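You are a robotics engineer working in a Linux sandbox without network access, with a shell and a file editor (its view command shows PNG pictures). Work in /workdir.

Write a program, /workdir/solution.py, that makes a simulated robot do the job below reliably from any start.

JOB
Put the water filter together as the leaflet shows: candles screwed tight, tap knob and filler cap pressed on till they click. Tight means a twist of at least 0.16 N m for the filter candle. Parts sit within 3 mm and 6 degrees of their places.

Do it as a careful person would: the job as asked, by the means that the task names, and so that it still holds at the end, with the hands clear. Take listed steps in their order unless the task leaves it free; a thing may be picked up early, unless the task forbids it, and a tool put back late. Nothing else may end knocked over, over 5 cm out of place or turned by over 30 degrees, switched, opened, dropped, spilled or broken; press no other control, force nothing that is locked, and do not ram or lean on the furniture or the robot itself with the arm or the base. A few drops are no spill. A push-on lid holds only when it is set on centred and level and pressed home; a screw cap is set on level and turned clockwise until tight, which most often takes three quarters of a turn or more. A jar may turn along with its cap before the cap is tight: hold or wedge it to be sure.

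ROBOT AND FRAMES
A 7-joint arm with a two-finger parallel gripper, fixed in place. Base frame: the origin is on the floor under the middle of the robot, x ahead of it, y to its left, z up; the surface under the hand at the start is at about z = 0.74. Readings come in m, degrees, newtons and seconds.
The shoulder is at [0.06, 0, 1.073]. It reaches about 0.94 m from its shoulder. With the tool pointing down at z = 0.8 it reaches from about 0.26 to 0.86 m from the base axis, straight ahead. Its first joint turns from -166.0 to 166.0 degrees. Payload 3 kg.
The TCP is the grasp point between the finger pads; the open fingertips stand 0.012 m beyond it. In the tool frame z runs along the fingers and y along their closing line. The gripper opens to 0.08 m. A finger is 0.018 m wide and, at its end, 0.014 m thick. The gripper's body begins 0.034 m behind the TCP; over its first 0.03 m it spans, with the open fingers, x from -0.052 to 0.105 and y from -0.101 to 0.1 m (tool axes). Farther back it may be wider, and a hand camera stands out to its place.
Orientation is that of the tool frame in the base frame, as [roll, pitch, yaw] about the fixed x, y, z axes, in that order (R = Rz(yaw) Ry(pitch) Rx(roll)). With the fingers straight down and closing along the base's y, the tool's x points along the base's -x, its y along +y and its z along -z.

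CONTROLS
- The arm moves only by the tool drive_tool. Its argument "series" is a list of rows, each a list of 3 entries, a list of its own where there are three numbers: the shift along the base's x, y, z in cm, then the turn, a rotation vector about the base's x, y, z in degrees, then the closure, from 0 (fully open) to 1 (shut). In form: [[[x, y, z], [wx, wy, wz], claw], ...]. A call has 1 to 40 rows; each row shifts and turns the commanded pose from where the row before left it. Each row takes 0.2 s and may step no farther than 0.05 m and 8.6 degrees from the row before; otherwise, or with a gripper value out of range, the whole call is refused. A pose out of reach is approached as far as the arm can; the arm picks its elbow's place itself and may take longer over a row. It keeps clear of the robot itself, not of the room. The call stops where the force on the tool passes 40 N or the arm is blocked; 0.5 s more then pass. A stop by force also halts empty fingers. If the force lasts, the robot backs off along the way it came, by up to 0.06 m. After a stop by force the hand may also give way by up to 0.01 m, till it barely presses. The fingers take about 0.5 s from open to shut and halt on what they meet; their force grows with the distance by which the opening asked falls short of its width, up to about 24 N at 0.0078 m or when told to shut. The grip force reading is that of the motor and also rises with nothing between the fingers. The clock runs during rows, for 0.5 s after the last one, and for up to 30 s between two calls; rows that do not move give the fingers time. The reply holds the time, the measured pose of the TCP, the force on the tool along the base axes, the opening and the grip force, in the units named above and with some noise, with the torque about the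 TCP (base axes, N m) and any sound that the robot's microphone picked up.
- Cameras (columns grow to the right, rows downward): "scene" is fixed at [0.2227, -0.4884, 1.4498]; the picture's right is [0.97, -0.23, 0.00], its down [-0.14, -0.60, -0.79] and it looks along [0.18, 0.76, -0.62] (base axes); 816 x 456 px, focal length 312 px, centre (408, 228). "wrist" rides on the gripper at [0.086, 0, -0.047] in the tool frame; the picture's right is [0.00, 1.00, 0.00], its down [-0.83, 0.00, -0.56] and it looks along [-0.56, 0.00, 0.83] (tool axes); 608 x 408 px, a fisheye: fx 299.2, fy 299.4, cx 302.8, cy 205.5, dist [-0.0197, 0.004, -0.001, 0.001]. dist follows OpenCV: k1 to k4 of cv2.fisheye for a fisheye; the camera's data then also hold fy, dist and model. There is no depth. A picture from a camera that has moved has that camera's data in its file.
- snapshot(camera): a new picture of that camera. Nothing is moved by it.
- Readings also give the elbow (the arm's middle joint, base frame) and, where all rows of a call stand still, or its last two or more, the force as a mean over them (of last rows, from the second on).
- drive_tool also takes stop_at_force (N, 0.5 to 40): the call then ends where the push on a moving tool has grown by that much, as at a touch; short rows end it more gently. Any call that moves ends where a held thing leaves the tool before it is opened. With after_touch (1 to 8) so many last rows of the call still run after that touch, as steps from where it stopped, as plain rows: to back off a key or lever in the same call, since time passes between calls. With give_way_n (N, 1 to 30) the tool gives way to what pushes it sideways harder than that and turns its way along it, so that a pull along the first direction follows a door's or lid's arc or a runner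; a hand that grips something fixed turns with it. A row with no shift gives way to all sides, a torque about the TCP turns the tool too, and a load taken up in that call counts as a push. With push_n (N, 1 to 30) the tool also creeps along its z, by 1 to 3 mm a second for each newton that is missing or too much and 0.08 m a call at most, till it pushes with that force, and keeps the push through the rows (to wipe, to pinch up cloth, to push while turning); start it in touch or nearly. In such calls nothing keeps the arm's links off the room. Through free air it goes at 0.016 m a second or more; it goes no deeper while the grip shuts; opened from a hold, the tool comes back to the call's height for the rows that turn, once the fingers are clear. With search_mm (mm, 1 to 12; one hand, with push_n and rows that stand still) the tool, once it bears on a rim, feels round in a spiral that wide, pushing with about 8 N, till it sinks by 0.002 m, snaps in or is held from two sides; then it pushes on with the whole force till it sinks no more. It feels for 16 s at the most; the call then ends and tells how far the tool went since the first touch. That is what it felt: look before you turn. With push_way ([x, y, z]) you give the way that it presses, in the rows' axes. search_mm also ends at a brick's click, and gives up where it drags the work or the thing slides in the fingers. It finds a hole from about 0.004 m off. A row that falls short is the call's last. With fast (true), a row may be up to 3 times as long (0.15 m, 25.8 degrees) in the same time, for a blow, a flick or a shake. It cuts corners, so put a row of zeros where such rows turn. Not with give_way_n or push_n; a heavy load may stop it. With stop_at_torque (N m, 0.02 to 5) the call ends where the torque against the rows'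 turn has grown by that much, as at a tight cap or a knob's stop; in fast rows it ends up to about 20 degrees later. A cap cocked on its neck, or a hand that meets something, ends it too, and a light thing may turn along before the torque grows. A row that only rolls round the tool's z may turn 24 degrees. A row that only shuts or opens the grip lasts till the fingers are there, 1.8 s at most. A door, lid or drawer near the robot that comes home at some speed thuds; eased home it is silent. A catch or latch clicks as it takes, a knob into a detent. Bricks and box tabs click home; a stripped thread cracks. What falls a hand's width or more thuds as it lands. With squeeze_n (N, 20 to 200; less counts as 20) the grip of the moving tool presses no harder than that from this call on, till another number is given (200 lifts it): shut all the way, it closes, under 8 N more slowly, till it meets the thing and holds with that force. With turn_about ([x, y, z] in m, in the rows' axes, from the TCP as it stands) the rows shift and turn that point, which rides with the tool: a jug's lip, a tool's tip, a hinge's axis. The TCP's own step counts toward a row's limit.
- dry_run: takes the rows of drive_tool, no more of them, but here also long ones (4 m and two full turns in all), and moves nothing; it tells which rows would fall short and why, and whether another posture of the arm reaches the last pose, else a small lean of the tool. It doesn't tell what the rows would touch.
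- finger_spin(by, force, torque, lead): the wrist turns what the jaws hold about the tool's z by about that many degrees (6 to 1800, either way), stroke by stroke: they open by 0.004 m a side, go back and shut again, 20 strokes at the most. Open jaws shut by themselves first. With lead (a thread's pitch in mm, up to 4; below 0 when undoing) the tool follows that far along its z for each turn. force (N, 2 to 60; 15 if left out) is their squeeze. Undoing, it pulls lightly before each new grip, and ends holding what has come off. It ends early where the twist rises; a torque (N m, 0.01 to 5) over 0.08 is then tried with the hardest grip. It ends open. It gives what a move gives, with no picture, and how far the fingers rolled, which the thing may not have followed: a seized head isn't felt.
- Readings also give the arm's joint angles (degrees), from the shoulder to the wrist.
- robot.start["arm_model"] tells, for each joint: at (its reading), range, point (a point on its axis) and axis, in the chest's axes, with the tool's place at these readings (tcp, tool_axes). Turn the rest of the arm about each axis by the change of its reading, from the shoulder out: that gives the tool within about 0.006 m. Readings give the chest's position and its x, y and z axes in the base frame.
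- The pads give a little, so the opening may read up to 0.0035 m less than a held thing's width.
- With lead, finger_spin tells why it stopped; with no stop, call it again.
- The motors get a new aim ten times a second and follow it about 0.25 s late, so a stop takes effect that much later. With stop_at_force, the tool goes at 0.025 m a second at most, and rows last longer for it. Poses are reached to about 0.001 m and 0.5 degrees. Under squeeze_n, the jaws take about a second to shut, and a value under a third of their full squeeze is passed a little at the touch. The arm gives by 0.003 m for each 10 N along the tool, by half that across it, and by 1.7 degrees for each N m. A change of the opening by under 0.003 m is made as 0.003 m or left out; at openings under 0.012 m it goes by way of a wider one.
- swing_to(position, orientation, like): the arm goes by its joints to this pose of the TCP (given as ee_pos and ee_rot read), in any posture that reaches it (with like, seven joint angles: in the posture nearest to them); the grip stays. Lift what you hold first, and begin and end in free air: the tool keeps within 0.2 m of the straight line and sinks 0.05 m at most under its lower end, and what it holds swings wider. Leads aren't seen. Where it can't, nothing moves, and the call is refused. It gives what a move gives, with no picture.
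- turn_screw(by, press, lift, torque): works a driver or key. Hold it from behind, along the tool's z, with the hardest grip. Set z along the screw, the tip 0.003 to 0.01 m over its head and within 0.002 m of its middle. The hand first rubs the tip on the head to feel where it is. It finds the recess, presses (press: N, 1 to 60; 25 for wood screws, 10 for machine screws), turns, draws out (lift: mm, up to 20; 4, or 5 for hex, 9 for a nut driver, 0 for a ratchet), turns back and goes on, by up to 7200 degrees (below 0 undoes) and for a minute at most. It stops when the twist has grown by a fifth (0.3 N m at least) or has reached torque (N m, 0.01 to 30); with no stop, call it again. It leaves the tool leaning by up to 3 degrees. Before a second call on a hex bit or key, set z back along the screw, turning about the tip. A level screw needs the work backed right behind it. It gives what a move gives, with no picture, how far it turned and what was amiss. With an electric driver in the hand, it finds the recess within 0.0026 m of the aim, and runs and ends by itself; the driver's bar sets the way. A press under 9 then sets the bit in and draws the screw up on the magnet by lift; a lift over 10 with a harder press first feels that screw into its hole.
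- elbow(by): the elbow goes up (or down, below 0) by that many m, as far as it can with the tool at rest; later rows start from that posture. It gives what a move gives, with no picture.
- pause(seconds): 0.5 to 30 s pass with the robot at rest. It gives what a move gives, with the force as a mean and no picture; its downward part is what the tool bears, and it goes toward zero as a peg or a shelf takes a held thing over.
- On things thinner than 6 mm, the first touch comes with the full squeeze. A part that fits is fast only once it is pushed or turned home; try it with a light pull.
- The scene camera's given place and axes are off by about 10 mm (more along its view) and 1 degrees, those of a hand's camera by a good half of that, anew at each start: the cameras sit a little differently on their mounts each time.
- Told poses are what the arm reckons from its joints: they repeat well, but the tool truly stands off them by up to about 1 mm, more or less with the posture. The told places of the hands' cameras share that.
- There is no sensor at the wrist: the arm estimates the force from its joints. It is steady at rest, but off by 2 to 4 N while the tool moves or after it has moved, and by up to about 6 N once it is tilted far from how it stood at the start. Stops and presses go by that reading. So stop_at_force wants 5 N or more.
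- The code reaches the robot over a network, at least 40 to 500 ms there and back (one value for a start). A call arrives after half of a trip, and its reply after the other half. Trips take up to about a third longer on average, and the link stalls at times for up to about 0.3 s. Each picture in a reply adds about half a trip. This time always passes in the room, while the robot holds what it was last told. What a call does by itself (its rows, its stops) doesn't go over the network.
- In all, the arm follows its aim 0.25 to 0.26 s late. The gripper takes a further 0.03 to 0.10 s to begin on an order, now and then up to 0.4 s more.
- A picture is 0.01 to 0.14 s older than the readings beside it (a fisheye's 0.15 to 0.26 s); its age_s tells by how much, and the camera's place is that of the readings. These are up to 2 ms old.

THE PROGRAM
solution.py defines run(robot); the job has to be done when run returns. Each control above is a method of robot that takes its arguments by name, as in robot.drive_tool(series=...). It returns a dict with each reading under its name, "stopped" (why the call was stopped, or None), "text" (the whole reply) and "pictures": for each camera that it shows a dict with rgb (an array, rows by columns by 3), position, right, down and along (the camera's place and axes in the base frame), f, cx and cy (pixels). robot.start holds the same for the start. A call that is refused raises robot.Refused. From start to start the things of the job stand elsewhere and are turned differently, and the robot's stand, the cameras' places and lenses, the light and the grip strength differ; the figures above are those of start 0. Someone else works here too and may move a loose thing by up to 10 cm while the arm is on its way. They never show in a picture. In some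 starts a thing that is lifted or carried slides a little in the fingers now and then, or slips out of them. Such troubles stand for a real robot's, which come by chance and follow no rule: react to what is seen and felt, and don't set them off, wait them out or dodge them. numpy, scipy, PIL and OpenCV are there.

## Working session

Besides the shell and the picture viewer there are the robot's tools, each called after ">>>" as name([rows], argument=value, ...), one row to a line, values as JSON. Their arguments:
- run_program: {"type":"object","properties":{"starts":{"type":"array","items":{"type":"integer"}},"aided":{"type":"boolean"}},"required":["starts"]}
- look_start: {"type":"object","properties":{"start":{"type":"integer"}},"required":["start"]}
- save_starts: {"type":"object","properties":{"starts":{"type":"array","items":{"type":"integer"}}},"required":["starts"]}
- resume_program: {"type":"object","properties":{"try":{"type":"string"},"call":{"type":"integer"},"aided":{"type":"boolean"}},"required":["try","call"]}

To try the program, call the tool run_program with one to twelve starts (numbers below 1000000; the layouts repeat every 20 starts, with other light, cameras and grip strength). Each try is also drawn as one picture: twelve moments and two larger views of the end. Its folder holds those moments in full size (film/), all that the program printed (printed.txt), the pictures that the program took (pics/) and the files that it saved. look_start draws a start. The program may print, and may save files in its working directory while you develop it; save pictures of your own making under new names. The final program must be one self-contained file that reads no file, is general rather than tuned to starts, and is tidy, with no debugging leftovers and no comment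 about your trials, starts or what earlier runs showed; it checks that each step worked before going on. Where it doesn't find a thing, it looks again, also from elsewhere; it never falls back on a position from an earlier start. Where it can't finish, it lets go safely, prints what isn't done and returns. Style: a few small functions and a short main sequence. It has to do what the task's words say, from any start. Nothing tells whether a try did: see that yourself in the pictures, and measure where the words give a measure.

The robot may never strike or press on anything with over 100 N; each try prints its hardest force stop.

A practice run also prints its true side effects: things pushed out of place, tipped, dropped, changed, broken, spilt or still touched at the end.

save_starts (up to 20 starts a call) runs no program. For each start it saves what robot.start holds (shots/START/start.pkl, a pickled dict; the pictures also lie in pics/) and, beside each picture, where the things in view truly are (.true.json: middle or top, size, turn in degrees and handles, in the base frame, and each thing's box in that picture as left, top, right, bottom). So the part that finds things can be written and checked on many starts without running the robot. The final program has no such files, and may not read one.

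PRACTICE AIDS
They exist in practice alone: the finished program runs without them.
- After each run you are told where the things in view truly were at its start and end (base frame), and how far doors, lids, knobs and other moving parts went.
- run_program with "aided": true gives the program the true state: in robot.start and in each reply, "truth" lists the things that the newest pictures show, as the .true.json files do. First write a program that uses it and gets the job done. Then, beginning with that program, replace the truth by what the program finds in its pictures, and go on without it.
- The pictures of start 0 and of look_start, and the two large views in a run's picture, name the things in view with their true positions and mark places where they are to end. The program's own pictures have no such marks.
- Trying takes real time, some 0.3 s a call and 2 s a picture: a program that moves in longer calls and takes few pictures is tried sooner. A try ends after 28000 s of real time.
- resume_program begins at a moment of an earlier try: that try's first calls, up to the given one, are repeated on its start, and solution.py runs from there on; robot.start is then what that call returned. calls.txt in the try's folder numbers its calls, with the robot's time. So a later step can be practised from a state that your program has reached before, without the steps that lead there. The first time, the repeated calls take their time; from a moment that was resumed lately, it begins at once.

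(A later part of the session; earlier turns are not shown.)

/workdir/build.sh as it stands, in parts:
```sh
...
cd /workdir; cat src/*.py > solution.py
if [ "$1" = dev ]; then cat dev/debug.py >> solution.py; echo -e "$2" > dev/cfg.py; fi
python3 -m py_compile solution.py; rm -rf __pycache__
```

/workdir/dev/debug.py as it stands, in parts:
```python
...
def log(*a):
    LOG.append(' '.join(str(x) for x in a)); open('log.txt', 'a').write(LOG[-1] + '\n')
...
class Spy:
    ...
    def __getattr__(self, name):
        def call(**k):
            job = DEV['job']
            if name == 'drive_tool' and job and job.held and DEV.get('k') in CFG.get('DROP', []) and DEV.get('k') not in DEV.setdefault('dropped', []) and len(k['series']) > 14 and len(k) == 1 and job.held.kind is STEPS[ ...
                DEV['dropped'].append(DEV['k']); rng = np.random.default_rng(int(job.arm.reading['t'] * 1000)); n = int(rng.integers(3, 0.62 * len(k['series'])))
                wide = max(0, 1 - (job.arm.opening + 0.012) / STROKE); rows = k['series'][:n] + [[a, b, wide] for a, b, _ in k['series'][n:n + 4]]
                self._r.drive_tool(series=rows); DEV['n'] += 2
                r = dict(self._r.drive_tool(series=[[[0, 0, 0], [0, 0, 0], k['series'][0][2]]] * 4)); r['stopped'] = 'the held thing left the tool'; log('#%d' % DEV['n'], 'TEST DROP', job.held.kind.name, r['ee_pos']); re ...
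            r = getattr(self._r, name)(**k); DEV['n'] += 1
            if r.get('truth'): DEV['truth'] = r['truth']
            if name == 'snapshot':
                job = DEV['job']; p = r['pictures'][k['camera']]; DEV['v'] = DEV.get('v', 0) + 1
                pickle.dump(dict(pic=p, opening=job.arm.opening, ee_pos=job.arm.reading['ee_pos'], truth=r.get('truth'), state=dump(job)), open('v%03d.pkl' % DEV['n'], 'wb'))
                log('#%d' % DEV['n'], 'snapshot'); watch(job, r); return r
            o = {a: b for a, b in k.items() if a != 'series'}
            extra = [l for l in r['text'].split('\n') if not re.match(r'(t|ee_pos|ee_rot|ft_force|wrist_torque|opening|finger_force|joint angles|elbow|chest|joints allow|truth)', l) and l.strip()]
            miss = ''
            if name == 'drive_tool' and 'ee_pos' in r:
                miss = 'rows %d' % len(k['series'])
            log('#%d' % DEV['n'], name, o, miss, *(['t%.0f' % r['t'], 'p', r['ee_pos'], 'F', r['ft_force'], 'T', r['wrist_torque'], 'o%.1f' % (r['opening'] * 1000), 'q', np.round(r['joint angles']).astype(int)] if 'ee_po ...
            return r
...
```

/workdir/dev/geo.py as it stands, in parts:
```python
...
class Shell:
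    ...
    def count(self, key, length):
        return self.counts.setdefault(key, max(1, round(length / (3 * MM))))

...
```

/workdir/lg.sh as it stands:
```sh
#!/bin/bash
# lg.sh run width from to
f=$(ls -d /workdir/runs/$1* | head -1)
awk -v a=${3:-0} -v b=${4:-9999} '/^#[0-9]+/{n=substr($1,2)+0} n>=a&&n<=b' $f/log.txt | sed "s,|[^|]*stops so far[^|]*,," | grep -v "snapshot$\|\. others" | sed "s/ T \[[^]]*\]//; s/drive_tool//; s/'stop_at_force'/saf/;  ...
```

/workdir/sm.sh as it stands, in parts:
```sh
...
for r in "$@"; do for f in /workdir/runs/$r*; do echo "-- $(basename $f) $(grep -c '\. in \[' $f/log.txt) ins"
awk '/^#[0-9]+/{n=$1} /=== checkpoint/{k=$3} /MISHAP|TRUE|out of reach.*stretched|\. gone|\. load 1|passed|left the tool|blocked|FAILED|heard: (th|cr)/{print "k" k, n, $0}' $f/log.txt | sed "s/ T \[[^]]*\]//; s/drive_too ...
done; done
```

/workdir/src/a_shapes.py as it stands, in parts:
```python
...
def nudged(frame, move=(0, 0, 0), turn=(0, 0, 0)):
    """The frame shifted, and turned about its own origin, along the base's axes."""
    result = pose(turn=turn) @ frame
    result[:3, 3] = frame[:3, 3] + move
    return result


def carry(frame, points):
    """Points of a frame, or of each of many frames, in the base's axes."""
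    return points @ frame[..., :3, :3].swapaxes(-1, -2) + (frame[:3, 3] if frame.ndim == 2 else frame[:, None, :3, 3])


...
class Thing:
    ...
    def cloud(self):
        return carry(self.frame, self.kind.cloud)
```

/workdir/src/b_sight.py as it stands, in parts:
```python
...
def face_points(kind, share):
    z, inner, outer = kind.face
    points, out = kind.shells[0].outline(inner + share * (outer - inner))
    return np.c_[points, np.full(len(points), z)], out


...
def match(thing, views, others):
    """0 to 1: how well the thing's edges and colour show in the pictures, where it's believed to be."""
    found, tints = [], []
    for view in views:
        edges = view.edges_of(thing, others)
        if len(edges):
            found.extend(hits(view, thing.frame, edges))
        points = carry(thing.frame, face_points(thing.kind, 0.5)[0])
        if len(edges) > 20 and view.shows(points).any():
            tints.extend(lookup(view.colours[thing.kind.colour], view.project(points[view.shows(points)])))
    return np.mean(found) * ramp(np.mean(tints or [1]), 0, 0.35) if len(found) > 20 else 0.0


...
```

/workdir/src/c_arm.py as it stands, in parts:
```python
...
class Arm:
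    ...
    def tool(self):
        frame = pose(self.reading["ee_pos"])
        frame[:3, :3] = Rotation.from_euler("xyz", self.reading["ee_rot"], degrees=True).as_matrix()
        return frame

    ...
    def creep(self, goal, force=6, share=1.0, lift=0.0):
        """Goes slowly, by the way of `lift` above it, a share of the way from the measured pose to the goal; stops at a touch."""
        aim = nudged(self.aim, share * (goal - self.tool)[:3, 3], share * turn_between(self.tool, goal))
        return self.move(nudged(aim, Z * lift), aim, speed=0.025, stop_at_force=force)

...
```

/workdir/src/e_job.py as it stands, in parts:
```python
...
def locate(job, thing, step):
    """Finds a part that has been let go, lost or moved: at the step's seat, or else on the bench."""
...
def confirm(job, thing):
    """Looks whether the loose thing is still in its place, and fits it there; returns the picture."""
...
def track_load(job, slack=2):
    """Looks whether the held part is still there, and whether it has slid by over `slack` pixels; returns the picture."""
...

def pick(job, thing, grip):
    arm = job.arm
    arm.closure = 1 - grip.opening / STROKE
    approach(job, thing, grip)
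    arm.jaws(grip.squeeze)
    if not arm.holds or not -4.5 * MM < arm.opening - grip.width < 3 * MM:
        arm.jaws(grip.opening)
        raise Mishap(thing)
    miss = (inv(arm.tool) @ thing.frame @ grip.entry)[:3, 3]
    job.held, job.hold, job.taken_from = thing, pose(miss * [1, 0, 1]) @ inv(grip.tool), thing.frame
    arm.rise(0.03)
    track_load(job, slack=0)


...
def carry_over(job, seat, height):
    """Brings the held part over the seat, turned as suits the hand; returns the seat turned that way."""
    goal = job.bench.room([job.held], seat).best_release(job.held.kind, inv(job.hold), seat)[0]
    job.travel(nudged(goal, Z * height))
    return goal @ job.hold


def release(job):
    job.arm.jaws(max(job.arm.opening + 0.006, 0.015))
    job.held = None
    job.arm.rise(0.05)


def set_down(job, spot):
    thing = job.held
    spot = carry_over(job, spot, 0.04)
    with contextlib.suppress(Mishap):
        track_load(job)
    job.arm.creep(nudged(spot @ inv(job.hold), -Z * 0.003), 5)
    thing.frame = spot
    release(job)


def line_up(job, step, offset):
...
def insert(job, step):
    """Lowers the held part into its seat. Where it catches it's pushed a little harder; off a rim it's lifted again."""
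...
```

```bash
cd /workdir && python3 - <<'E'
def sub(f,a,b):
    s=open(f).read(); assert s.count(a)==1,(f,a,s.count(a)); open(f,'w').write(s.replace(a,b))
A,B,C,D,E_='src/a_shapes.py','src/b_sight.py','src/c_arm.py','src/d_plan.py','src/e_job.py'
sub(B,'''    found, tints = [], []
    for view in views:
''','''    found, tints = [], []
    points = thing.cloud()[::5] if thing.fallen else carry(thing.frame, face_points(thing.kind, 0.5)[0])
    for view in views:
''')
sub(B,'''        points = carry(thing.frame, face_points(thing.kind, 0.5)[0])
        if len(edges) > 20''','''        if len(edges) > 20''')
E
./build.sh dev "RESUME=('026_start49',11,269)\nLAST=12"
```

```text
(no output)
```

>>> resume_program(try="026_start49", call=269, aided=true)

```text
start 49: the program ran to its end; ended at 1115 s after 115 calls; force stops 0; side effects: none; picture: runs/028_start49/film.png
truly, at the start (base frame, m): drip dish middle [0.575, 0.098, 0.747], turned -81.0 degrees; drip grid middle [0.56, -0.023, 0.749], turned -101.0 degrees; clear lower tank middle [0.656, 0.359, 0.79], turned -89.0 degrees; mineral cartridge middle [0.625, 0.193, 0.778], turned -70.0 degrees; blue upper tank middle [0.852, 0.279, 0.778], turned -84.0 degrees; red sealing washer middle [0.712, -0.129, 0.744], turned -104.0 degrees; red sealing washer middle [0.654, -0.184, 0.744], turned -93.0 degrees; red sealing washer middle [0.651, -0.264, 0.744], turned -87.0 degrees; filter cover middle [0.842, -0.272, 0.762], turned -87.0 degrees; green filler sieve middle [0.545, -0.138, 0.755], turned -98.0 degrees; blue tap knob middle [0.602, -0.352, 0.749], turned -98.0 degrees; filter candle middle [0.775, -0.126, 0.777], turned -94.0 degrees; filter candle middle [0.737,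 -0.229, 0.777], turned -98.0 degrees; filter candle middle [0.674, -0.339, 0.777], turned -77.0 degrees; blue filler cap middle [0.566, -0.247, 0.754], turned -86.0 degrees
truly, at the end (base frame, m): drip dish middle [0.672, 0.04, 0.754], turned -90.0 degrees; drip grid middle [0.672, 0.04, 0.76], turned -90.0 degrees; clear lower tank middle [0.739, 0.04, 0.874], turned -90.0 degrees; mineral cartridge middle [0.77, 0.041, 0.866], turned -119.0 degrees; blue upper tank middle [0.769, 0.04, 0.95], turned -90.0 degrees; filter cover middle [0.844, -0.272, 0.762], turned -86.0 degrees; green filler sieve middle [0.664, -0.336, 0.755], turned 111.0 degrees; blue tap knob middle [0.672, 0.041, 0.871], turned 32.0 degrees; filter candle middle [0.769, 0.1, 0.961], turned -135.0 degrees; filter candle middle [0.769, -0.02, 0.961], turned -33.0 degrees; filter candle middle [0.769, 0.04, 0.961], turned 35.0 degrees; blue filler cap middle [0.604, 0.34, 0.754], turned -97.0 degrees
DONE
```

```bash
cd /workdir && ./lg.sh 028 170 280 340 | grep -v "o80.0\|o79.9" | head -50
```

```text
#280 {} t775 p [0.5876, -0.3892, 0.8437] F [-0.6, -1.0, 1.0] o58.0 
 . confirm rival 0.19 candle m0.89 S [395.6 -205.3 20.8] up [46.2 33.8] yaw -143.3 H [40.8 0.3 83.4] err [-0.3 -0. 0.7] tilt 91
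#282 {saf: 6} t780 p [0.5875, -0.3894, 0.769] F [-0.9, -0.3, -0.7] o58.0 
 . confirm rival 0.30 candle m0.75 S [395.4 -205.3 20.8] up [46.3 33.7] yaw -143.3 H [41. 0.7 8.7] err [-0.5 0.1 0.7] tilt 91
 . joint candle m0.82 S [395.5 -205.3 20.8] up [46.3 33.7] yaw -143.3 H [40.9 0.7 8.7] err [-0.4 0. 0.7] tilt 91
#284 {} t782 p [0.5876, -0.3894, 0.7691] F [-0.9, -0.3, -0.6] o36.6 
#285 {} t784 p [0.5874, -0.3893, 0.7988] F [0.2, -0.6, 0.0] o36.6 
 . load 0 1.1 px 0.00 candle m0.67 S [395.7 -205.9 50.7] up [46.1 33.9] yaw -148.5 H [40.9 0.1 8.7] err [0.1 -0.1 -0.] tilt 92
#287 {} t788 p [0.5863, -0.1619, 0.8733] F [-0.1, -0.7, -0.4] o0.0 heard: thud| 15: the held thing left the tool; the commanded pose is now the measured one
 . TRUE SLIDE filter candle [51.4 -3.8 104.4] tilt 91 at [0.536 -0.185 0.759]
#289 {saf: 5} t797 p [0.5863, 0.0253, 0.8351] F [0.8, -2.1, 0.8] o0.0  40: FORCE
#290 {} t799 p [0.5863, 0.0252, 0.8351] F [0.8, -2.0, 0.7] o15.0 
#291 {} t801 p [0.5866, 0.0245, 0.8843] F [0.7, -0.1, -0.9] o15.0 
#292 {} t806 p [0.6085, 0.3477, 0.9295] F [-1.4, -1.1, 0.4] o79.6 
#294 {} t811 p [0.6173, 0.3208, 0.9296] F [0.3, -0.4, 0.8] o79.6 
#296 {} t816 p [0.6442, 0.3298, 0.9291] F [-0.1, 0.3, 0.3] o79.6 
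#297 swing_to {'position': [0.6432279775789062, 0.32973530435546633, 0.99], 'orientation': [180.0, 2.5444437451708134e-14, -29.03642482602554], 'like': [np.float64(29.482
#298 {} t820 p [0.6431, 0.3294, 0.9299] F [-0.1, -1.7, 0.4] o79.6 
 . fallen 0
 . found filter candle candle m0.27 S [135.4 -202.7 -0.] up [0. -0.] yaw 0.0 H [139.9 408.6 191.3] err [28.5 110. 17.4] tilt 91
#300 {} t827 p [0.7291, 0.199, 1.0293] F [-0.3, -1.4, 0.7] o79.6 
#302 {} t832 p [0.7084, 0.1192, 1.0492] F [-0.1, -0.6, 0.6] o79.6 
#303 swing_to {'position': [0.7093249723262552, 0.1193436345995075, 1.1093386345258598], 'orientation': [180.0, -12.000000000000004, 94.97488705956309], 'like': [np.float
#304 {} t836 p [0.7097, 0.1201, 1.0487] F [-2.8, 0.3, -0.5] o79.6 
#306 {} t841 p [0.5992, -0.0101, 1.0287] F [0.8, 0.0, -0.2] o79.6 
#308 {} t846 p [0.6597, -0.1502, 0.9987] F [-0.4, 0.2, -0.1] o79.6 
#310 {} t851 p [0.6398, -0.2392, 0.9889] F [-2.2, 0.0, 0.5] o79.6 
#312 {} t856 p [0.6399, -0.2293, 0.9687] F [-0.5, -0.2, -0.7] o79.6 
 . fallen 91 candle m0.74 S [248.6 -268.2 20.3] up [-4.6 57.1] yaw -84.0 H [108.5 -124.1 190.3] err [-0.1 -0.3 0.] tilt 91
 . found filter candle candle m0.74 S [248.6 -268.2 20.3] up [-4.6 57.1] yaw -84.0 H [108.5 -124.1 190.3] err [-0.1 -0.3 0.] tilt 91
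#314 {} t868 p [0.5673, -0.2456, 0.842] F [0.1, 0.4, -0.9] o40.6 
 . confirm rival 0.86 cap m0.85 S [286.6 -203.9 0.] up [0. -0.] yaw -0.0 H [1.1 2.3 102.6] err [-0.8 -0.2 -0.] tilt 0
#316 {saf: 6} t874 p [0.5651, -0.2469, 0.7668] F [-1.3, -0.9, 0.9] o40.6 
 . confirm rival 0.74 cap m0.73 S [286.3 -204.1 0.] up [0. -0.] yaw -0.0 H [-0. -0. 27.4] err [-0.9 0.1 -0.] tilt 0
 . joint cap m0.83 S [286.5 -204. 0.] up [0. -0.] yaw -0.0 H [0.1 -0.1 27.4] err [-0.9 -0.1 -0.] tilt 0
#318 {} t876 p [0.5651, -0.2469, 0.7668] F [-1.1, -0.8, 0.8] o20.3 
#319 {} t877 p [0.5652, -0.2468, 0.7963] F [-0.6, -0.1, -1.9] o20.3 
 . load 0 0.4 px 0.00 cap m0.77 S [286.9 -203.9 29.9] up [-0.8 -0.1] yaw -0.3 H [0.7 0. 27.1] err [0.2 -0.3 -0.2] tilt 0
#321 {} t884 p [0.605, 0.342, 0.8052] F [0.1, -0.4, -0.1] o20.3 
 . load 0 0.2 px 0.00 cap m0.82 S [-301.9 -164.5 38.9] up [-0.5 0.] yaw -9.7 H [0.9 -0.1 26.9] err [-0.1 -0.6 -0.1] tilt 0
#323 {saf: 5} t887 p [0.6042, 0.3401, 0.7666] F [0.9, -0.3, 1.3] o20.3  11: FORCE
#324 {} t889 p [0.6042, 0.34, 0.7666] F [0.4, -0.5, 0.0] o26.3 
#325 {} t891 p [0.6045, 0.3398, 0.8164] F [-0.1, -0.7, -0.5] o26.3 
#326 {} t897 p [0.5473, -0.1356, 0.8493] F [-0.1, -0.7, -0.1] o76.0 
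 . confirm rival 0.91 sieve m0.91 S [176.8 -224. 0.] up [0. -0.] yaw -0.0 H [1.7 1. 110.] err [0.2 -0.4 -0.1] tilt 0
#328 {saf: 6} t902 p [0.5459, -0.1372, 0.7741] F [-1.5, -0.1, 0.1] o76.0 
 . confirm rival 0.88 sieve m0.88 S [176.6 -224.1 0.] up [0. -0.] yaw -0.0 H [0.3 0.7 34.7] err [0.1 -0.2 -0.1] tilt 0
 . joint sieve m0.89 S [176.7 -224.1 0.] up [0. -0.] yaw -0.0 H [0.4 0.7 34.7] err [0.1 -0.3 -0.1] tilt 0
#330 {} t904 p [0.5459, -0.1372, 0.7739] F [-1.5, 0.0, 0.1] o55.3 
#331 {} t906 p [0.5459, -0.1374, 0.8043] F [-0.3, -1.0, -0.6] o55.3 
```

```bash
cd /workdir && python3 - <<'E'
def sub(f,a,b):
    s=open(f).read(); assert s.count(a)==1,(f,a,s.count(a)); open(f,'w').write(s.replace(a,b))
A,B,C,D,E_='src/a_shapes.py','src/b_sight.py','src/c_arm.py','src/d_plan.py','src/e_job.py'
sub(E_,'''    thing = job.held
    spot = carry_over(job, spot, 0.04)
    with contextlib.suppress(Mishap):
        track_load(job)
    job.arm.creep(nudged(spot @ inv(job.hold), -Z * 0.003), 5)
    thing.frame = spot
    release(job)
''','''    spot = carry_over(job, spot, 0.04)
    with contextlib.suppress(Mishap):
        track_load(job)
    if job.held:
        job.arm.creep(nudged(spot @ inv(job.hold), -Z * 0.003), 5)
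        job.held.frame = spot
    release(job)
''')
sub(E_,'''    pick(job, thing, grip)
    if spot is None:
        insert(job, step)
    else:
        thing.aside = not thing.fallen
        set_down(job, spot)
    if spot is None or not thing.aside:
        locate(job, thing, step)
''','''    aside = spot is not None and not thing.fallen
    pick(job, thing, grip)
    insert(job, step) if spot is None else set_down(job, spot)
    confirm(job, thing) if aside else locate(job, thing, step)
    thing.aside = aside
''')
sub('dev/debug.py',"o = {a: b for a, b in k.items() if a != 'series'}","o = {a: b for a, b in k.items() if a not in ('series', 'position', 'orientation', 'like')}")
E
sed -i 's/MISHAP|TRUE|/MISHAP|TRUE|TEST DROP|found.*tilt (.|..|...)X|/' sm.sh
cat > fl.sh <<'E'
#!/bin/bash
# fl.sh run : drops and their recovery
for f in /workdir/runs/$1*; do echo "-- $(basename $f)"
awk '/^#[0-9]+/{n=$1} /=== checkpoint/{k=$3} /MISHAP|TEST DROP|left the tool.*o0\.0|\. found |FAILED|Error/{if(k!="")print "k" k, n, $0}' $f/log.txt | sed -E "s/ H \[[^]]*\]//; s/ +/ /g; s/\[ /[/g; s/ \]/]/g; s/ up \[[^]]*\]//; s/ yaw [-0-9.]*//; s/ \. found [a-z]+ [a-z]+/ f/; s/ \. MISHAP ([a-z]+).*/ MISHAP \1/; s/\.[0-9]*([] ])/\1/g; s/TEST DROP.* ([a-z]+) \[.*/DROP \1/; s/#[0-9]+ #/#/" | cut -c1-${W:-100} | head -${N:-40} | tr '\n' '|'; echo
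done
E
chmod +x fl.sh; sed -i 's/s\/\\.\[0-9\]\*(\[\] \])\/\\1\/g;/s\/m0\\.\/m\/; s\/\\.[0-9]*([] ])\/\\1\/g;/' fl.sh; ./build.sh dev "DROP=[3,4,8,11,13,14]"
```

```text
(no output)
```

>>> run_program(starts=[52,53,54,55,56,57], aided=true)

```text
start 52: the program ran to its end; ended at 1732 s after 676 calls; force stops 0; side effects: none; picture: runs/029_start52/film.png
truly, at the start (base frame, m): drip dish middle [0.335, 0.482, 0.747], turned -38.0 degrees; drip grid middle [0.407, 0.381, 0.749], turned -23.0 degrees; clear lower tank middle [0.231, 0.689, 0.79], turned -42.0 degrees; mineral cartridge middle [0.247, 0.52, 0.778], turned -34.0 degrees; blue upper tank middle [0.398, 0.83, 0.778], turned -17.0 degrees; red sealing washer middle [0.562, 0.369, 0.744], turned -47.0 degrees; red sealing washer middle [0.713, 0.312, 0.744], turned -23.0 degrees; red sealing washer middle [0.594, 0.298, 0.744], turned -74.0 degrees; filter cover middle [0.727, 0.461, 0.762], turned -48.0 degrees; green filler sieve middle [0.483, 0.297, 0.755], turned -37.0 degrees; blue tap knob middle [0.683, 0.174, 0.749], turned -70.0 degrees; filter candle middle [0.588, 0.432, 0.777], turned -34.0 degrees; filter candle middle [0.635, 0.349, 0.777], turned -76.0 degrees; filter candle middle [0.735, 0.245, 0.777], turned -66.0 degrees; blue filler cap middle [0.54, 0.238, 0.754], turned -43.0 degrees
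truly, at the end (base frame, m): drip dish middle [0.447, 0.503, 0.754], turned -45.0 degrees; drip grid middle [0.447, 0.504, 0.76], turned -45.0 degrees; clear lower tank middle [0.493, 0.551, 0.874], turned -45.0 degrees; mineral cartridge middle [0.515, 0.573, 0.866], turned -45.0 degrees; blue upper tank middle [0.514, 0.572, 0.95], turned -44.0 degrees; red sealing washer middle [0.686, 0.346, 0.744], turned -47.0 degrees; filter cover middle [0.514, 0.572, 1.003], turned -44.0 degrees; green filler sieve middle [0.514, 0.573, 1.02], turned -27.0 degrees; blue tap knob middle [0.446, 0.503, 0.871], turned -80.0 degrees; blue filler cap middle [0.514, 0.573, 1.044], turned -22.0 degrees
SKIPPED 8 the sealing washer doesn't get into its seat
DONE

start 53: the program ran to its end; ended at 2964 s after 1112 calls; force stops 0; side effects: none; picture: runs/029_start53/film.png
truly, at the start (base frame, m): drip dish middle [0.327, 0.476, 0.747], turned -38.0 degrees; drip grid middle [0.393, 0.407, 0.749], turned -43.0 degrees; clear lower tank middle [0.2, 0.694, 0.79], turned -58.0 degrees; mineral cartridge middle [0.26, 0.531, 0.778], turned -40.0 degrees; blue upper tank middle [0.43, 0.808, 0.778], turned -48.0 degrees; red sealing washer middle [0.547, 0.356, 0.744], turned -38.0 degrees; red sealing washer middle [0.679, 0.298, 0.744], turned -31.0 degrees; red sealing washer middle [0.634, 0.238, 0.744], turned -52.0 degrees; filter cover middle [0.719, 0.43, 0.762], turned -40.0 degrees; green filler sieve middle [0.485, 0.304, 0.755], turned -73.0 degrees; blue tap knob middle [0.698, 0.222, 0.749], turned -20.0 degrees; filter candle middle [0.572, 0.411, 0.777], turned -37.0 degrees; filter candle middle [0.628, 0.355, 0.777], turned -29.0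 degrees; filter candle middle [0.752, 0.258, 0.777], turned -39.0 degrees; blue filler cap middle [0.543, 0.227, 0.754], turned -53.0 degrees
truly, at the end (base frame, m): drip dish middle [0.449, 0.501, 0.754], turned -47.0 degrees; drip grid middle [0.449, 0.501, 0.76], turned -48.0 degrees; clear lower tank middle [0.498, 0.547, 0.874], turned -46.0 degrees; mineral cartridge middle [0.52, 0.568, 0.866], turned -64.0 degrees; blue upper tank middle [0.52, 0.567, 0.95], turned -46.0 degrees; red sealing washer middle [0.684, 0.382, 0.744], turned -147.0 degrees; filter cover middle [0.184, 0.667, 0.762], turned -52.0 degrees; green filler sieve middle [0.442, 0.328, 0.755], turned -104.0 degrees; blue tap knob middle [0.45, 0.5, 0.871], turned -21.0 degrees; filter candle middle [0.581, 0.44, 0.759], turned -38.0 degrees; filter candle middle [0.478, 0.61, 0.961], turned -11.0 degrees; filter candle middle [0.52, 0.567, 0.961], turned 80.0 degrees; blue filler cap middle [0.543, 0.227, 0.754], turned -53.0 degrees
SKIPPED 8 the hand has no room to take the sealing washer
SKIPPED 11 the hand has no room to take the filter candle
FAILED Trouble("the cover doesn't get into its seat")

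start 54: the program ran to its end; ended at 1274 s after 515 calls; force stops 0; side effects: none; picture: runs/029_start54/film.png
truly, at the start (base frame, m): drip dish middle [0.328, 0.478, 0.747], turned -40.0 degrees; drip grid middle [0.402, 0.394, 0.749], turned -60.0 degrees; clear lower tank middle [0.193, 0.695, 0.79], turned -54.0 degrees; mineral cartridge middle [0.267, 0.534, 0.778], turned -55.0 degrees; blue upper tank middle [0.372, 0.813, 0.778], turned -65.0 degrees; red sealing washer middle [0.519, 0.37, 0.744], turned -40.0 degrees; red sealing washer middle [0.582, 0.394, 0.744], turned -44.0 degrees; red sealing washer middle [0.667, 0.232, 0.744], turned -46.0 degrees; filter cover middle [0.774, 0.377, 0.762], turned -52.0 degrees; green filler sieve middle [0.483, 0.304, 0.755], turned -43.0 degrees; blue tap knob middle [0.722, 0.198, 0.749], turned -52.0 degrees; filter candle middle [0.62, 0.455, 0.777], turned -28.0 degrees; filter candle middle [0.644, 0.351, 0.777], turned -35.0 degrees; filter candle middle [0.71, 0.29, 0.777], turned -41.0 degrees; blue filler cap middle [0.552, 0.248, 0.754], turned -34.0 degrees
truly, at the end (base frame, m): drip dish middle [0.446, 0.504, 0.754], turned -45.0 degrees; drip grid middle [0.446, 0.504, 0.76], turned -45.0 degrees; clear lower tank middle [0.494, 0.551, 0.874], turned -45.0 degrees; mineral cartridge middle [0.516, 0.573, 0.866], turned -74.0 degrees; blue upper tank middle [0.515, 0.573, 0.95], turned -46.0 degrees; filter cover middle [0.515, 0.573, 1.003], turned -46.0 degrees; green filler sieve middle [0.514, 0.574, 1.02], turned -33.0 degrees; blue tap knob middle [0.446, 0.504, 0.871], turned 47.0 degrees; blue filler cap middle [0.514, 0.574, 1.044], turned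 -15.0 degrees
DONE

start 55: the program ran to its end; ended at 1267 s after 501 calls; force stops 0; side effects: none; picture: runs/029_start55/film.png
truly, at the start (base frame, m): drip dish middle [0.36, 0.472, 0.747], turned -44.0 degrees; drip grid middle [0.416, 0.359, 0.749], turned -53.0 degrees; clear lower tank middle [0.276, 0.65, 0.79], turned -46.0 degrees; mineral cartridge middle [0.23, 0.533, 0.778], turned -30.0 degrees; blue upper tank middle [0.367, 0.842, 0.778], turned -47.0 degrees; red sealing washer middle [0.557, 0.362, 0.744], turned -34.0 degrees; red sealing washer middle [0.585, 0.305, 0.744], turned -65.0 degrees; red sealing washer middle [0.662, 0.245, 0.744], turned -57.0 degrees; filter cover middle [0.766, 0.419, 0.762], turned -55.0 degrees; green filler sieve middle [0.494, 0.299, 0.755], turned -42.0 degrees; blue tap knob middle [0.614, 0.197, 0.749], turned -31.0 degrees; filter candle middle [0.605, 0.41, 0.777], turned -60.0 degrees; filter candle middle [0.66, 0.358, 0.777], turned -63.0 degrees; filter candle middle [0.737, 0.28, 0.777], turned -29.0 degrees; blue filler cap middle [0.551, 0.237, 0.754], turned -33.0 degrees
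truly, at the end (base frame, m): drip dish middle [0.447, 0.504, 0.754], turned -45.0 degrees; drip grid middle [0.447, 0.504, 0.76], turned -46.0 degrees; clear lower tank middle [0.494, 0.551, 0.874], turned -45.0 degrees; mineral cartridge middle [0.515, 0.572, 0.866], turned -58.0 degrees; blue upper tank middle [0.515, 0.572, 0.95], turned -44.0 degrees; filter cover middle [0.515, 0.573, 1.003], turned -44.0 degrees; green filler sieve middle [0.514, 0.573, 1.02], turned -169.0 degrees; blue tap knob middle [0.447, 0.503, 0.871], turned -110.0 degrees; blue filler cap middle [0.514, 0.573, 1.044], turned 0.0 degrees
DONE

start 56: the program ran to its end; ended at 1496 s after 560 calls; force stops 0; side effects: none; picture: runs/029_start56/film.png
truly, at the start (base frame, m): drip dish middle [0.341, 0.463, 0.747], turned -51.0 degrees; drip grid middle [0.438, 0.372, 0.749], turned -52.0 degrees; clear lower tank middle [0.205, 0.704, 0.79], turned -44.0 degrees; mineral cartridge middle [0.255, 0.558, 0.778], turned -47.0 degrees; blue upper tank middle [0.34, 0.842, 0.778], turned -19.0 degrees; red sealing washer middle [0.534, 0.358, 0.744], turned -42.0 degrees; red sealing washer middle [0.618, 0.459, 0.744], turned -8.0 degrees; red sealing washer middle [0.683, 0.232, 0.744], turned -23.0 degrees; filter cover middle [0.772, 0.386, 0.762], turned -36.0 degrees; green filler sieve middle [0.492, 0.308, 0.755], turned -45.0 degrees; blue tap knob middle [0.741, 0.185, 0.749], turned -57.0 degrees; filter candle middle [0.595, 0.379, 0.777], turned -50.0 degrees; filter candle middle [0.66, 0.346, 0.777], turned -15.0 degrees; filter candle middle [0.741, 0.269, 0.777], turned -29.0 degrees; blue filler cap middle [0.556, 0.232, 0.754],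 turned -41.0 degrees; filter stand middle [0.488, 0.544, 0.785], turned -45.0 degrees
truly, at the end (base frame, m): drip dish middle [0.447, 0.504, 0.754], turned -45.0 degrees; drip grid middle [0.446, 0.504, 0.76], turned -45.0 degrees; clear lower tank middle [0.494, 0.55, 0.874], turned -45.0 degrees; mineral cartridge middle [0.515, 0.572, 0.866], turned -68.0 degrees; blue upper tank middle [0.516, 0.571, 0.95], turned -45.0 degrees; filter cover middle [0.515, 0.572, 1.003], turned -45.0 degrees; green filler sieve middle [0.515, 0.572, 1.02], turned -34.0 degrees; blue tap knob middle [1.094, -0.363, 0.753], turned 123.0 degrees; filter candle middle [0.685, 0.381, 0.777], turned -15.0 degrees; blue filler cap middle [0.515, 0.572, 1.044], turned -105.0 degrees; filter stand middle [0.488, 0.544, 0.785], turned -45.0 degrees
SKIPPED 3 the hand has no room to take the tap knob
SKIPPED 11 the hand has no room to take the filter candle
DONE

start 57: the program ran to its end; ended at 1897 s after 775 calls; force stops 0; side effects: wf cage was dropped, not set down; wf candle was dropped, not set down; wf candle was dropped, not set down; picture: runs/029_start57/film.png
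truly, at the start (base frame, m): drip dish middle [0.35, 0.472, 0.747], turned -36.0 degrees; drip grid middle [0.437, 0.385, 0.749], turned -49.0 degrees; clear lower tank middle [0.21, 0.717, 0.79], turned -42.0 degrees; mineral cartridge middle [0.254, 0.545, 0.778], turned -68.0 degrees; blue upper tank middle [0.373, 0.801, 0.778], turned -56.0 degrees; red sealing washer middle [0.524, 0.364, 0.744], turned -75.0 degrees; red sealing washer middle [0.581, 0.329, 0.744], turned -43.0 degrees; red sealing washer middle [0.678, 0.303, 0.744], turned -21.0 degrees; filter cover middle [0.756, 0.458, 0.762], turned -39.0 degrees; green filler sieve middle [0.492, 0.303, 0.755], turned -46.0 degrees; blue tap knob middle [0.629, 0.188, 0.749], turned -53.0 degrees; filter candle middle [0.594, 0.429, 0.777], turned -57.0 degrees; filter candle middle [0.637, 0.376, 0.777], turned -61.0 degrees; filter candle middle [0.722, 0.236, 0.777], turned -27.0 degrees; blue filler cap middle [0.566, 0.217, 0.754], turned -44.0 degrees
truly, at the end (base frame, m): drip dish middle [0.447, 0.504, 0.754], turned -45.0 degrees; drip grid middle [0.447, 0.505, 0.76], turned -45.0 degrees; clear lower tank middle [0.494, 0.551, 0.874], turned -45.0 degrees; mineral cartridge middle [0.515, 0.573, 0.866], turned -15.0 degrees; blue upper tank middle [0.514, 0.572, 0.95], turned -45.0 degrees; filter cover middle [0.514, 0.573, 1.003], turned -46.0 degrees; green filler sieve middle [0.513, 0.573, 1.02], turned -36.0 degrees; blue tap knob middle [0.446, 0.504, 0.871], turned -54.0 degrees; blue filler cap middle [0.513, 0.573, 1.044], turned -15.0 degrees
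DONE
```

```bash
cd /workdir && ./fl.sh 029
```

```text
-- 029_start52
k3 #95 DROP knob|k3 #96 MISHAP knob|k3 #103 f knob m74 S [393 -175 -0] err [-0 0 -0] tilt 0|k4 #139 DROP cartridge|k4 #140 MISHAP cartridge|k4 #147 f cartridge m76 S [-138 -205 0] err [-0 -0 -0] tilt 0|k8 #239 DROP washer|k8 #240 MISHAP washer|k8 #247 f washer m93 S [280 -39 -0] err [-0 -0 -0] tilt 0|k8 #249 MISHAP washer|k8 #256 f washer m95 S [280 -39 -0] err [0 -0 -0] tilt 0|k8 #258 MISHAP washer|k8 #269 f washer m94 S [280 -39 -0] err [-0 -0 -0] tilt 0|k8 #271 MISHAP washer|k8 #282 f washer m95 S [280 -39 -0] err [0 -0 -0] tilt 0|k8 #284 MISHAP washer|k8 #295 f washer m94 S [280 -39 0] err [0 -0 -0] tilt 0|k8 #297 MISHAP washer|k8 #308 f washer m95 S [280 -39 -0] err [0 -0 -0] tilt 0|k8 #310 MISHAP washer|k8 #321 f washer m95 S [280 -39 -0] err [-0 -0 -0] tilt 0|k8 #323 MISHAP washer|k8 #334 f washer m95 S [280 -39 -0] err [-0 -0 -0] tilt 0|k8 #336 MISHAP washer|k8 #347 f washer m95 S [280 -39 -0] err [-0 -0 -0] tilt 0|k8 #349 MISHAP washer|k8 #360 f washer m94 S [280 -39 -0] err [0 -0 -0] tilt 0|k8 #362 MISHAP washer|k8 #373 f washer m94 S [280 -39 -0] err [0 -0 -0] tilt 0|k8 #375 MISHAP washer|k8 #386 f washer m95 S [280 -39 -0] err [0 -0 -0] tilt 0|k8 #388 MISHAP washer|k8 #399 f washer m95 S [280 -39 -0] err [0 -0 -0] tilt 0|k8 #401 MISHAP washer|k8 #412 f washer m94 S [280 -39 -0] err [-0 -0 -0] tilt 0|k8 #412 FAILED step 8 the sealing washer doesn't get into its seat|k9 #423 MISHAP candle|k9 #432 f candle m84 S [-272 -202 20] err [0 -0 -0] tilt 91|k9 #456 f candle m77 S [-282 -90 0] err [0 -0 -0] tilt 0|k11 #520 DROP candle|
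-- 029_start53
k1 #57 MISHAP grid|k1 #64 f grid m83 S [-49 -226 0] err [-0 -0 -0] tilt 0|k3 #110 DROP knob|k3 #111 MISHAP knob|k3 #123 f knob m36 S [171 -107 0] err [-0 -5 -7] tilt 145|k3 #137 f knob m55 S [171 -109 21] err [-2 -5 -3] tilt 145|k3 #149 MISHAP candle|k3 #156 f candle m81 S [144 -83 21] err [-0 -0 -0] tilt 91|k3 #181 f knob m77 S [-300 -211 18] err [0 -0 -0] tilt 180|k3 #242 f knob m70 S [-57 -225 14] err [-0 -0 -0] tilt 90|k3 #266 f knob m72 S [-306 -232 0] err [0 -0 -1] tilt 0|k4 #302 DROP cartridge|k4 #303 MISHAP cartridge|k4 #310 f cartridge m72 S [203 -126 0] err [-0 -0 -0] tilt 0|k5 #419 MISHAP tank|k5 #436 f m67 S [0 0 0] err [0 -0 1] tilt 0|k5 #438 MISHAP tank|k5 #445 f tank m84 S [-209 63 0] err [0 -0 -1] tilt 0|k5 #501 MISHAP tank|k5 #520 f m68 S [2 0 0] err [0 -0 1] tilt 0|k5 #561 MISHAP tank|k5 #578 f m40 S [-2 10 0] err [1 12 1] tilt 0|k5 #592 f m54 S [-2 0 0] err [-6 6 1] tilt 0|k8 #660 FAILED step 8 the hand has no room to take the sealing washer|k11 #717 FAILED step 11 the hand has no room to take the filter candle|k12 #730 MISHAP tank|k12 #749 f m47 S [-2 0 0] err [-6 5 1] tilt 0|k12 #758 MISHAP tank|k12 #777 f m48 S [-2 0 0] err [-6 6 1] tilt 0|k12 #786 MISHAP tank|k12 #803 f m49 S [-2 0 0] err [-6 6 1] tilt 0|k12 #812 MISHAP tank|k12 #831 f m49 S [-2 0 0] err [-6 5 1] tilt 0|k12 #840 MISHAP tank|k12 #859 f m49 S [-2 0 0] err [-6 6 1] tilt 0|k12 #869 MISHAP tank|k12 #886 f m48 S [-2 0 0] err [-6 6 1] tilt 0|k12 #895 MISHAP tank|k12 #914 f m49 S [-2 0 0] err [-6 5 1] tilt 0|k12 #924 MISHAP tank|
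-- 029_start54
k3 #87 DROP knob|k3 #88 MISHAP knob|k3 #95 f knob m70 S [407 -127 -0] err [-0 0 -0] tilt 0|k4 #131 DROP cartridge|k4 #132 MISHAP cartridge|k4 #141 f cartridge m72 S [-148 -205 0] err [-0 -0 0] tilt 0|k8 #237 DROP washer|k8 #238 MISHAP washer|k8 #245 f washer m93 S [408 -74 -0] err [-0 0 -0] tilt 0|k11 #320 DROP candle|k11 #321 MISHAP candle|k11 #330 f candle m83 S [244 -73 20] err [-0 0 0] tilt 91|k11 #353 f candle m74 S [-295 -201 0] err [-0 0 -0] tilt 0|k13 #444 DROP sieve|k13 #445 MISHAP sieve|k13 #454 f sieve m81 S [161 -195 -0] err [-0 0 0] tilt 0|k14 #484 DROP cap|k14 #485 MISHAP cap|k14 #492 f cap m88 S [255 -200 0] err [-0 0 0] tilt 0|
-- 029_start55
k3 #83 DROP knob|k3 #84 MISHAP knob|k3 #91 f knob m75 S [291 -176 13] err [-0 0 0] tilt 90|k3 #110 f knob m74 S [-299 -119 0] err [0 0 -0] tilt 0|k4 #142 DROP cartridge|k4 #143 MISHAP cartridge|k4 #150 f cartridge m72 S [-184 -199 0] err [0 -0 -0] tilt 0|k8 #244 DROP washer|k8 #245 MISHAP washer|k8 #252 f washer m92 S [333 -127 0] err [0 0 -0] tilt 0|k11 #328 DROP candle|k11 #329 MISHAP candle|k11 #338 f candle m79 S [218 -25 0] err [-0 0 -0] tilt 0|k13 #409 DROP sieve|k13 #410 MISHAP sieve|k13 #419 f sieve m86 S [187 -116 31] err [-1 0 0] tilt 180|k13 #440 f sieve m89 S [293 -23 0] err [-0 -0 -0] tilt 0|k14 #468 DROP cap|k14 #469 MISHAP cap|k14 #478 f cap m86 S [258 -215 0] err [-0 -0 0] tilt 0|
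-- 029_start56
k3 #101 DROP knob|k3 #102 MISHAP knob|k3 #111 f knob m75 S [75 267 12] err [5 508 -1] tilt 90|k3 #176 FAILED step 3 the hand has no room to take the tap knob|k4 #188 DROP cartridge|k4 #189 MISHAP cartridge|k4 #198 f cartridge m76 S [-158 -201 -0] err [-0 -0 -0] tilt 0|k8 #275 DROP washer|k8 #276 MISHAP washer|k8 #285 f washer m95 S [359 -121 -0] err [-1 -0 -0] tilt 0|k10 #338 MISHAP candle|k10 #345 f candle m79 S [415 -117 19] err [-1 0 -0] tilt 91|k10 #380 f candle m76 S [309 -105 0] err [-0 -0 -0] tilt 0|k11 #431 FAILED step 11 the hand has no room to take the filter candle|k13 #461 DROP sieve|k13 #462 MISHAP sieve|k13 #471 f sieve m92 S [147 -213 -0] err [-0 -0 -0] tilt 0|k14 #513 DROP cap|k14 #514 MISHAP cap|k14 #523 f cap m92 S [335 -82 0] err [-1 -0 -0] tilt 0|
-- 029_start57
k0 #25 MISHAP dish|k0 #32 f dish m74 S [-16 -191 -0] err [0 0 -0] tilt 0|k3 #109 DROP knob|k3 #110 MISHAP knob|k3 #117 f knob m68 S [381 -152 12] err [-0 -0 -1] tilt 90|k3 #119 MISHAP knob|k3 #128 f knob m74 S [371 -166 13] err [-0 0 -0] tilt 90|k3 #149 f knob m63 S [-306 -114 13] err [-0 0 0] tilt 90|k3 #157 MISHAP knob|k3 #164 f knob m62 S [-305 -114 13] err [0 0 0] tilt 90|k3 #188 f knob m73 S [-45 -223 -0] err [0 0 -0] tilt 0|k4 #222 DROP cartridge|k4 #223 MISHAP cartridge|k4 #285 MISHAP cartridge|k4 #297 f cartridge m33 S [-292 -89 -0] err [9 -22 16] tilt 90|k4 #311 f cartridge m71 S [-334 -113 22] err [-0 0 0] tilt 90|k4 #330 f cartridge m73 S [203 -66 22] err [0 0 -0] tilt 90|k4 #352 f cartridge m74 S [-225 -200 0] err [0 0 0] tilt 0|k8 #430 DROP washer|k8 #431 MISHAP washer|k8 #438 f washer m91 S [226 -49 0] err [0 -0 -0] tilt 0|k9 #476 MISHAP candle|k9 #485 f candle m77 S [-230 -105 0] err [-0 -0 -0] tilt 0|k11 #547 DROP candle|k11 #548 MISHAP candle|k11 #557 f candle m81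 S [182 -35 0] err [0 0 -0] tilt 0|k12 #657 MISHAP tank|k12 #674 f m61 S [0 0 0] err [0 0 2] tilt 0|k13 #703 DROP sieve|k13 #704 MISHAP sieve|k13 #713 f sieve m82 S [162 -177 -0] err [0 0 0] tilt 0|k14 #740 DROP cap|k14 #741 MISHAP cap|k14 #748 f cap m85 S [213 -169 -0] err [-0 -0 0] tilt 0|
```

```bash
cd /workdir && ./lg.sh 029_start52 150 247 250; echo; ./lg.sh 029_start52 150 420 424; echo; ./lg.sh 029_start57 150 218 226 | grep -v "o80.0\|o79.9";  ./lg.sh 029_start57 150 268 287 | grep -v "o80.0\|o79.9"; echo;  ./lg.sh 029_start57 150 472 478;  ./lg.sh 029_start57 150 544 549
```

```text
 . found sealing washer washer m0.93 S [280.7 -39.6 -0.] up [-0. -0.] yaw -0.0 H [12.1 17.3 191.1] err [-0.2 -0.3 -0.6] tilt 0
#248 {} t532 p [0.6857, 0.3457, 0.8407] F [0.0, 0.5, -0.9] o51.4 
 . confirm rival 0.00 washer m0.00 S [280.5 -38.9 -0.] up [-0. -0.] yaw -0.0 H [-0.2 0.7 101.3] err [0.1 0.3 -0.6] tilt 0
 . MISHAP washer m0.00 S [280.7 -39.6 -0.] up [-0. -0.] yaw -0.0 H [0. 0.1 101.3] err [-0.2 -0.3 -0.6] tilt 0
#250 {} t535 p [0.6855, 0.346, 0.8904] F [-0.5, -0.3, -0.7] o51.4 

#420 {} t924 p [0.1856, 0.6452, 0.8429] F [0.2, -0.1, -1.5] o22.9 
 . load 0 0.7 px 0.00 candle m0.67 S [-284.6 -181.1 30.] up [-0.2 -0.1] yaw 20.2 H [0.3 0.3 73.5] err [-0.3 0.2 -0.6] tilt 1
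#422 {} t926 p [0.1864, 0.6444, 0.9227] F [0.3, 0.4, -0.2] o0.0  3: the held thing left the tool; the commanded pose is now the measured one
 . TRUE SLIDE filter candle [6.8 60.8 127.5] tilt 91 at [0.158 0.591 0.759]
 . MISHAP candle m0.00 S [-283.4 -181. 109.8] up [-0.2 -0.2] yaw 20.1 H [0.3 0.2 73.5] err [28.6 53.4 127.2] tilt 91
#424 {} t928 p [0.1861, 0.6444, 0.9728] F [0.1, 1.0, -0.9] o0.0 

#218 {} t481 p [0.2524, 0.5453, 0.8133] F [0.1, -1.7, -0.6] o14.9 
#219 {} t483 p [0.2526, 0.5451, 0.8428] F [-0.1, -0.9, -2.3] o14.9 
 . load 0 1.0 px 0.00 cartridge m0.67 S [-165.8 -205. 30.] up [-0.5 -0.2] yaw -0.1 H [0.5 -0.2 73.1] err [-0. -0.3 0.2] tilt 1
#222 TEST DROP mineral cartridge [0.5148, 0.5744, 1.0261]
 . TRUE SLIDE mineral cartridge [-229.6 227. 230.1] tilt 90 at [0.236 0.738 0.762]
 . MISHAP cartridge m0.00 S [-1.5 0.6 213.3] up [-0.3 0.2] yaw -10.3 H [0.6 -0.3 73.1] err [278.9 -164.1 229.5] tilt 90
#224 {} t491 p [0.5152, 0.5748, 1.077] F [-1.0, -0.5, -0.4] o0.0 
 . seated [5.9 -1.2 -3.4] 0.4 cartridge m0.37 S [5.5 -1.9 84.3] up [-0.2 -0.4] yaw -0.0 H [7.9 -2.2 253.1] err [281.9 -171.1 100.4] tilt 90
#226 {} t494 p [0.5154, 0.5746, 1.077] F [-1.3, -1.1, -2.3] o0.0 
#268 {} t603 p [0.292, 0.6675, 0.863] F [-0.8, -1.2, -1.8] o28.8 
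 . confirm rival 0.79 candle m0.78 S [-225.8 -91.1 -0.] up [-0. 0.] yaw 40.1 H [0.8 -0.1 123.3] err [-0.4 0.6 -0.3] tilt 0
#270 {} t616 p [0.5808, 0.3289, 0.8431] F [-0.2, -0.8, -1.2] o51.8 
 . confirm rival 0.97 washer m0.97 S [218.2 -125.6 0.] up [-0. 0.] yaw -0.1 H [-0.5 -0.8 103.4] err [0. 0.1 -0.3] tilt 0
#272 {saf: 6} t622 p [0.5804, 0.3292, 0.758] F [-1.3, -2.1, -1.7] o51.8 
#273 {saf: 6} t624 p [0.5813, 0.329, 0.757] F [-0.7, -2.0, -1.0] o51.8 
 . confirm rival 0.84 washer m0.84 S [218. -125.3 0.] up [-0. 0.] yaw -0.1 H [-0.2 0.5 17.3] err [0.1 0.5 -0.3] tilt 0
 . joint washer m0.92 S [218.1 -125.5 0.] up [-0. 0.] yaw -0.1 H [0. 0.4 17.3] err [0. 0.3 -0.3] tilt 0
#275 {} t626 p [0.5813, 0.329, 0.7571] F [-0.5, -2.0, -0.7] o30.4 
#276 {} t628 p [0.5812, 0.3293, 0.7872] F [-0.3, -1.1, -1.2] o30.4 
 . load 0 0.1 px 0.00 washer m0.62 S [218.1 -125.1 29.9] up [0.1 0.1] yaw 0.1 H [-0.2 0. 17.6] err [0.3 0.6 -0.4] tilt 0
#278 {} t632 p [0.3978, 0.3705, 0.7979] F [0.0, -0.8, -0.7] o29.8 
 . load 0 0.1 px 0.00 washer m0.69 S [59. -225.9 40.5] up [0.2 0.6] yaw 46.3 H [-0.3 0.1 17.7] err [-0.4 0.8 -0.8] tilt 0
#280 {saf: 5} t636 p [0.399, 0.371, 0.7568] F [-0.1, -0.7, 0.2] o29.8  12: FORCE
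#281 {} t637 p [0.3989, 0.371, 0.7568] F [-0.1, -0.6, -0.4] o36.0 
#282 {} t639 p [0.3986, 0.3707, 0.807] F [-0.8, -1.2, -0.9] o36.0 
 . confirm rival 0.94 washer m0.94 S [59.4 -225.1 0.] up [-0. 0.] yaw 47.1 H [0. 0.2 67.3] err [-0.6 0.1 -0.3] tilt 0
#284 {} t650 p [0.5118, 0.5647, 0.9672] F [-0.4, -2.3, -1.9] o36.0 
 . confirm rival 0.27 cartridge m0.16 S [0.6 -2.9 80.2] up [0.5 -2.7] yaw -0.0 H [2.1 1.1 147.4] err [277. -169.8 96.3] tilt 90
 . MISHAP cartridge m0.00 S [2.4 -4.8 80.2] up [0.5 -2.7] yaw -0.0 H [4.2 -0.3 147.3] err [276.9 -172.4 96.3] tilt 90
#286 {} t653 p [0.5116, 0.5642, 1.0179] F [0.1, -1.6, -1.2] o36.0 
 . seated [2. -3.1 0.7] 0.4 cartridge m0.22 S [1.6 -3.8 88.4] up [-0.4 0.1] yaw -0.0 H [4.7 0.4 189.8] err [278. -169.3 104.6] tilt 90

#472 {} t1049 p [0.292, 0.6673, 0.8135] F [0.8, -0.9, -0.6] o22.6 
#473 {} t1051 p [0.2918, 0.6672, 0.8435] F [0.3, -0.3, -1.6] o22.6 
 . load 0 0.9 px 0.00 candle m0.67 S [-225.9 -91.7 30.1] up [-0.1 0.7] yaw 40.4 H [-0.2 0.8 73.8] err [-0.7 0.6 -0.3] tilt 0
#475 {} t1053 p [0.2912, 0.6671, 1.0937] F [0.8, 0.5, 0.0] o0.0 heard: thud| 9: the held thing left the tool; the commanded pose is now the measured o
 . TRUE SLIDE filter candle [1.1 17. 279.1] tilt 3 at [0.277 0.66 0.778]
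 . MISHAP candle m0.00 S [-226.3 -92.2 280.3] up [-0.1 0.7] yaw 40.5 H [-0.1 0.9 73.8] err [13.7 7.4 278.9] tilt 3
#477 {} t1056 p [0.2913, 0.667, 1.1441] F [-0.2, -0.1, 0.1] o0.0 
#478 {} t1062 p [0.2697, 0.6629, 0.9306] F [1.4, -1.3, -1.1] o80.0 
#544 {} t1340 p [0.723, 0.237, 0.8423] F [1.7, -0.9, -2.2] o22.9 
 . load 0 0.7 px 0.00 candle m0.67 S [383.8 -90. 29.7] up [0.3 -0.3] yaw -0.1 H [-0.2 0.3 72.9] err [0.3 -0.1 -0.6] tilt 0
#547 TEST DROP filter candle [0.594, 0.4645, 1.08]
 . TRUE SLIDE filter candle [-61.7 118.5 83.4] tilt 0 at [0.515 0.572 0.961]
 . MISHAP candle m0.00 S [131.4 -20.4 267.4] up [0.1 0.1] yaw 109.1 H [-0.2 0.4 72.9] err [79.1 -107.1 83.1] tilt 0
#549 {} t1350 p [0.594, 0.4646, 1.1305] F [0.4, 0.0, -0.2] o0.0 
```

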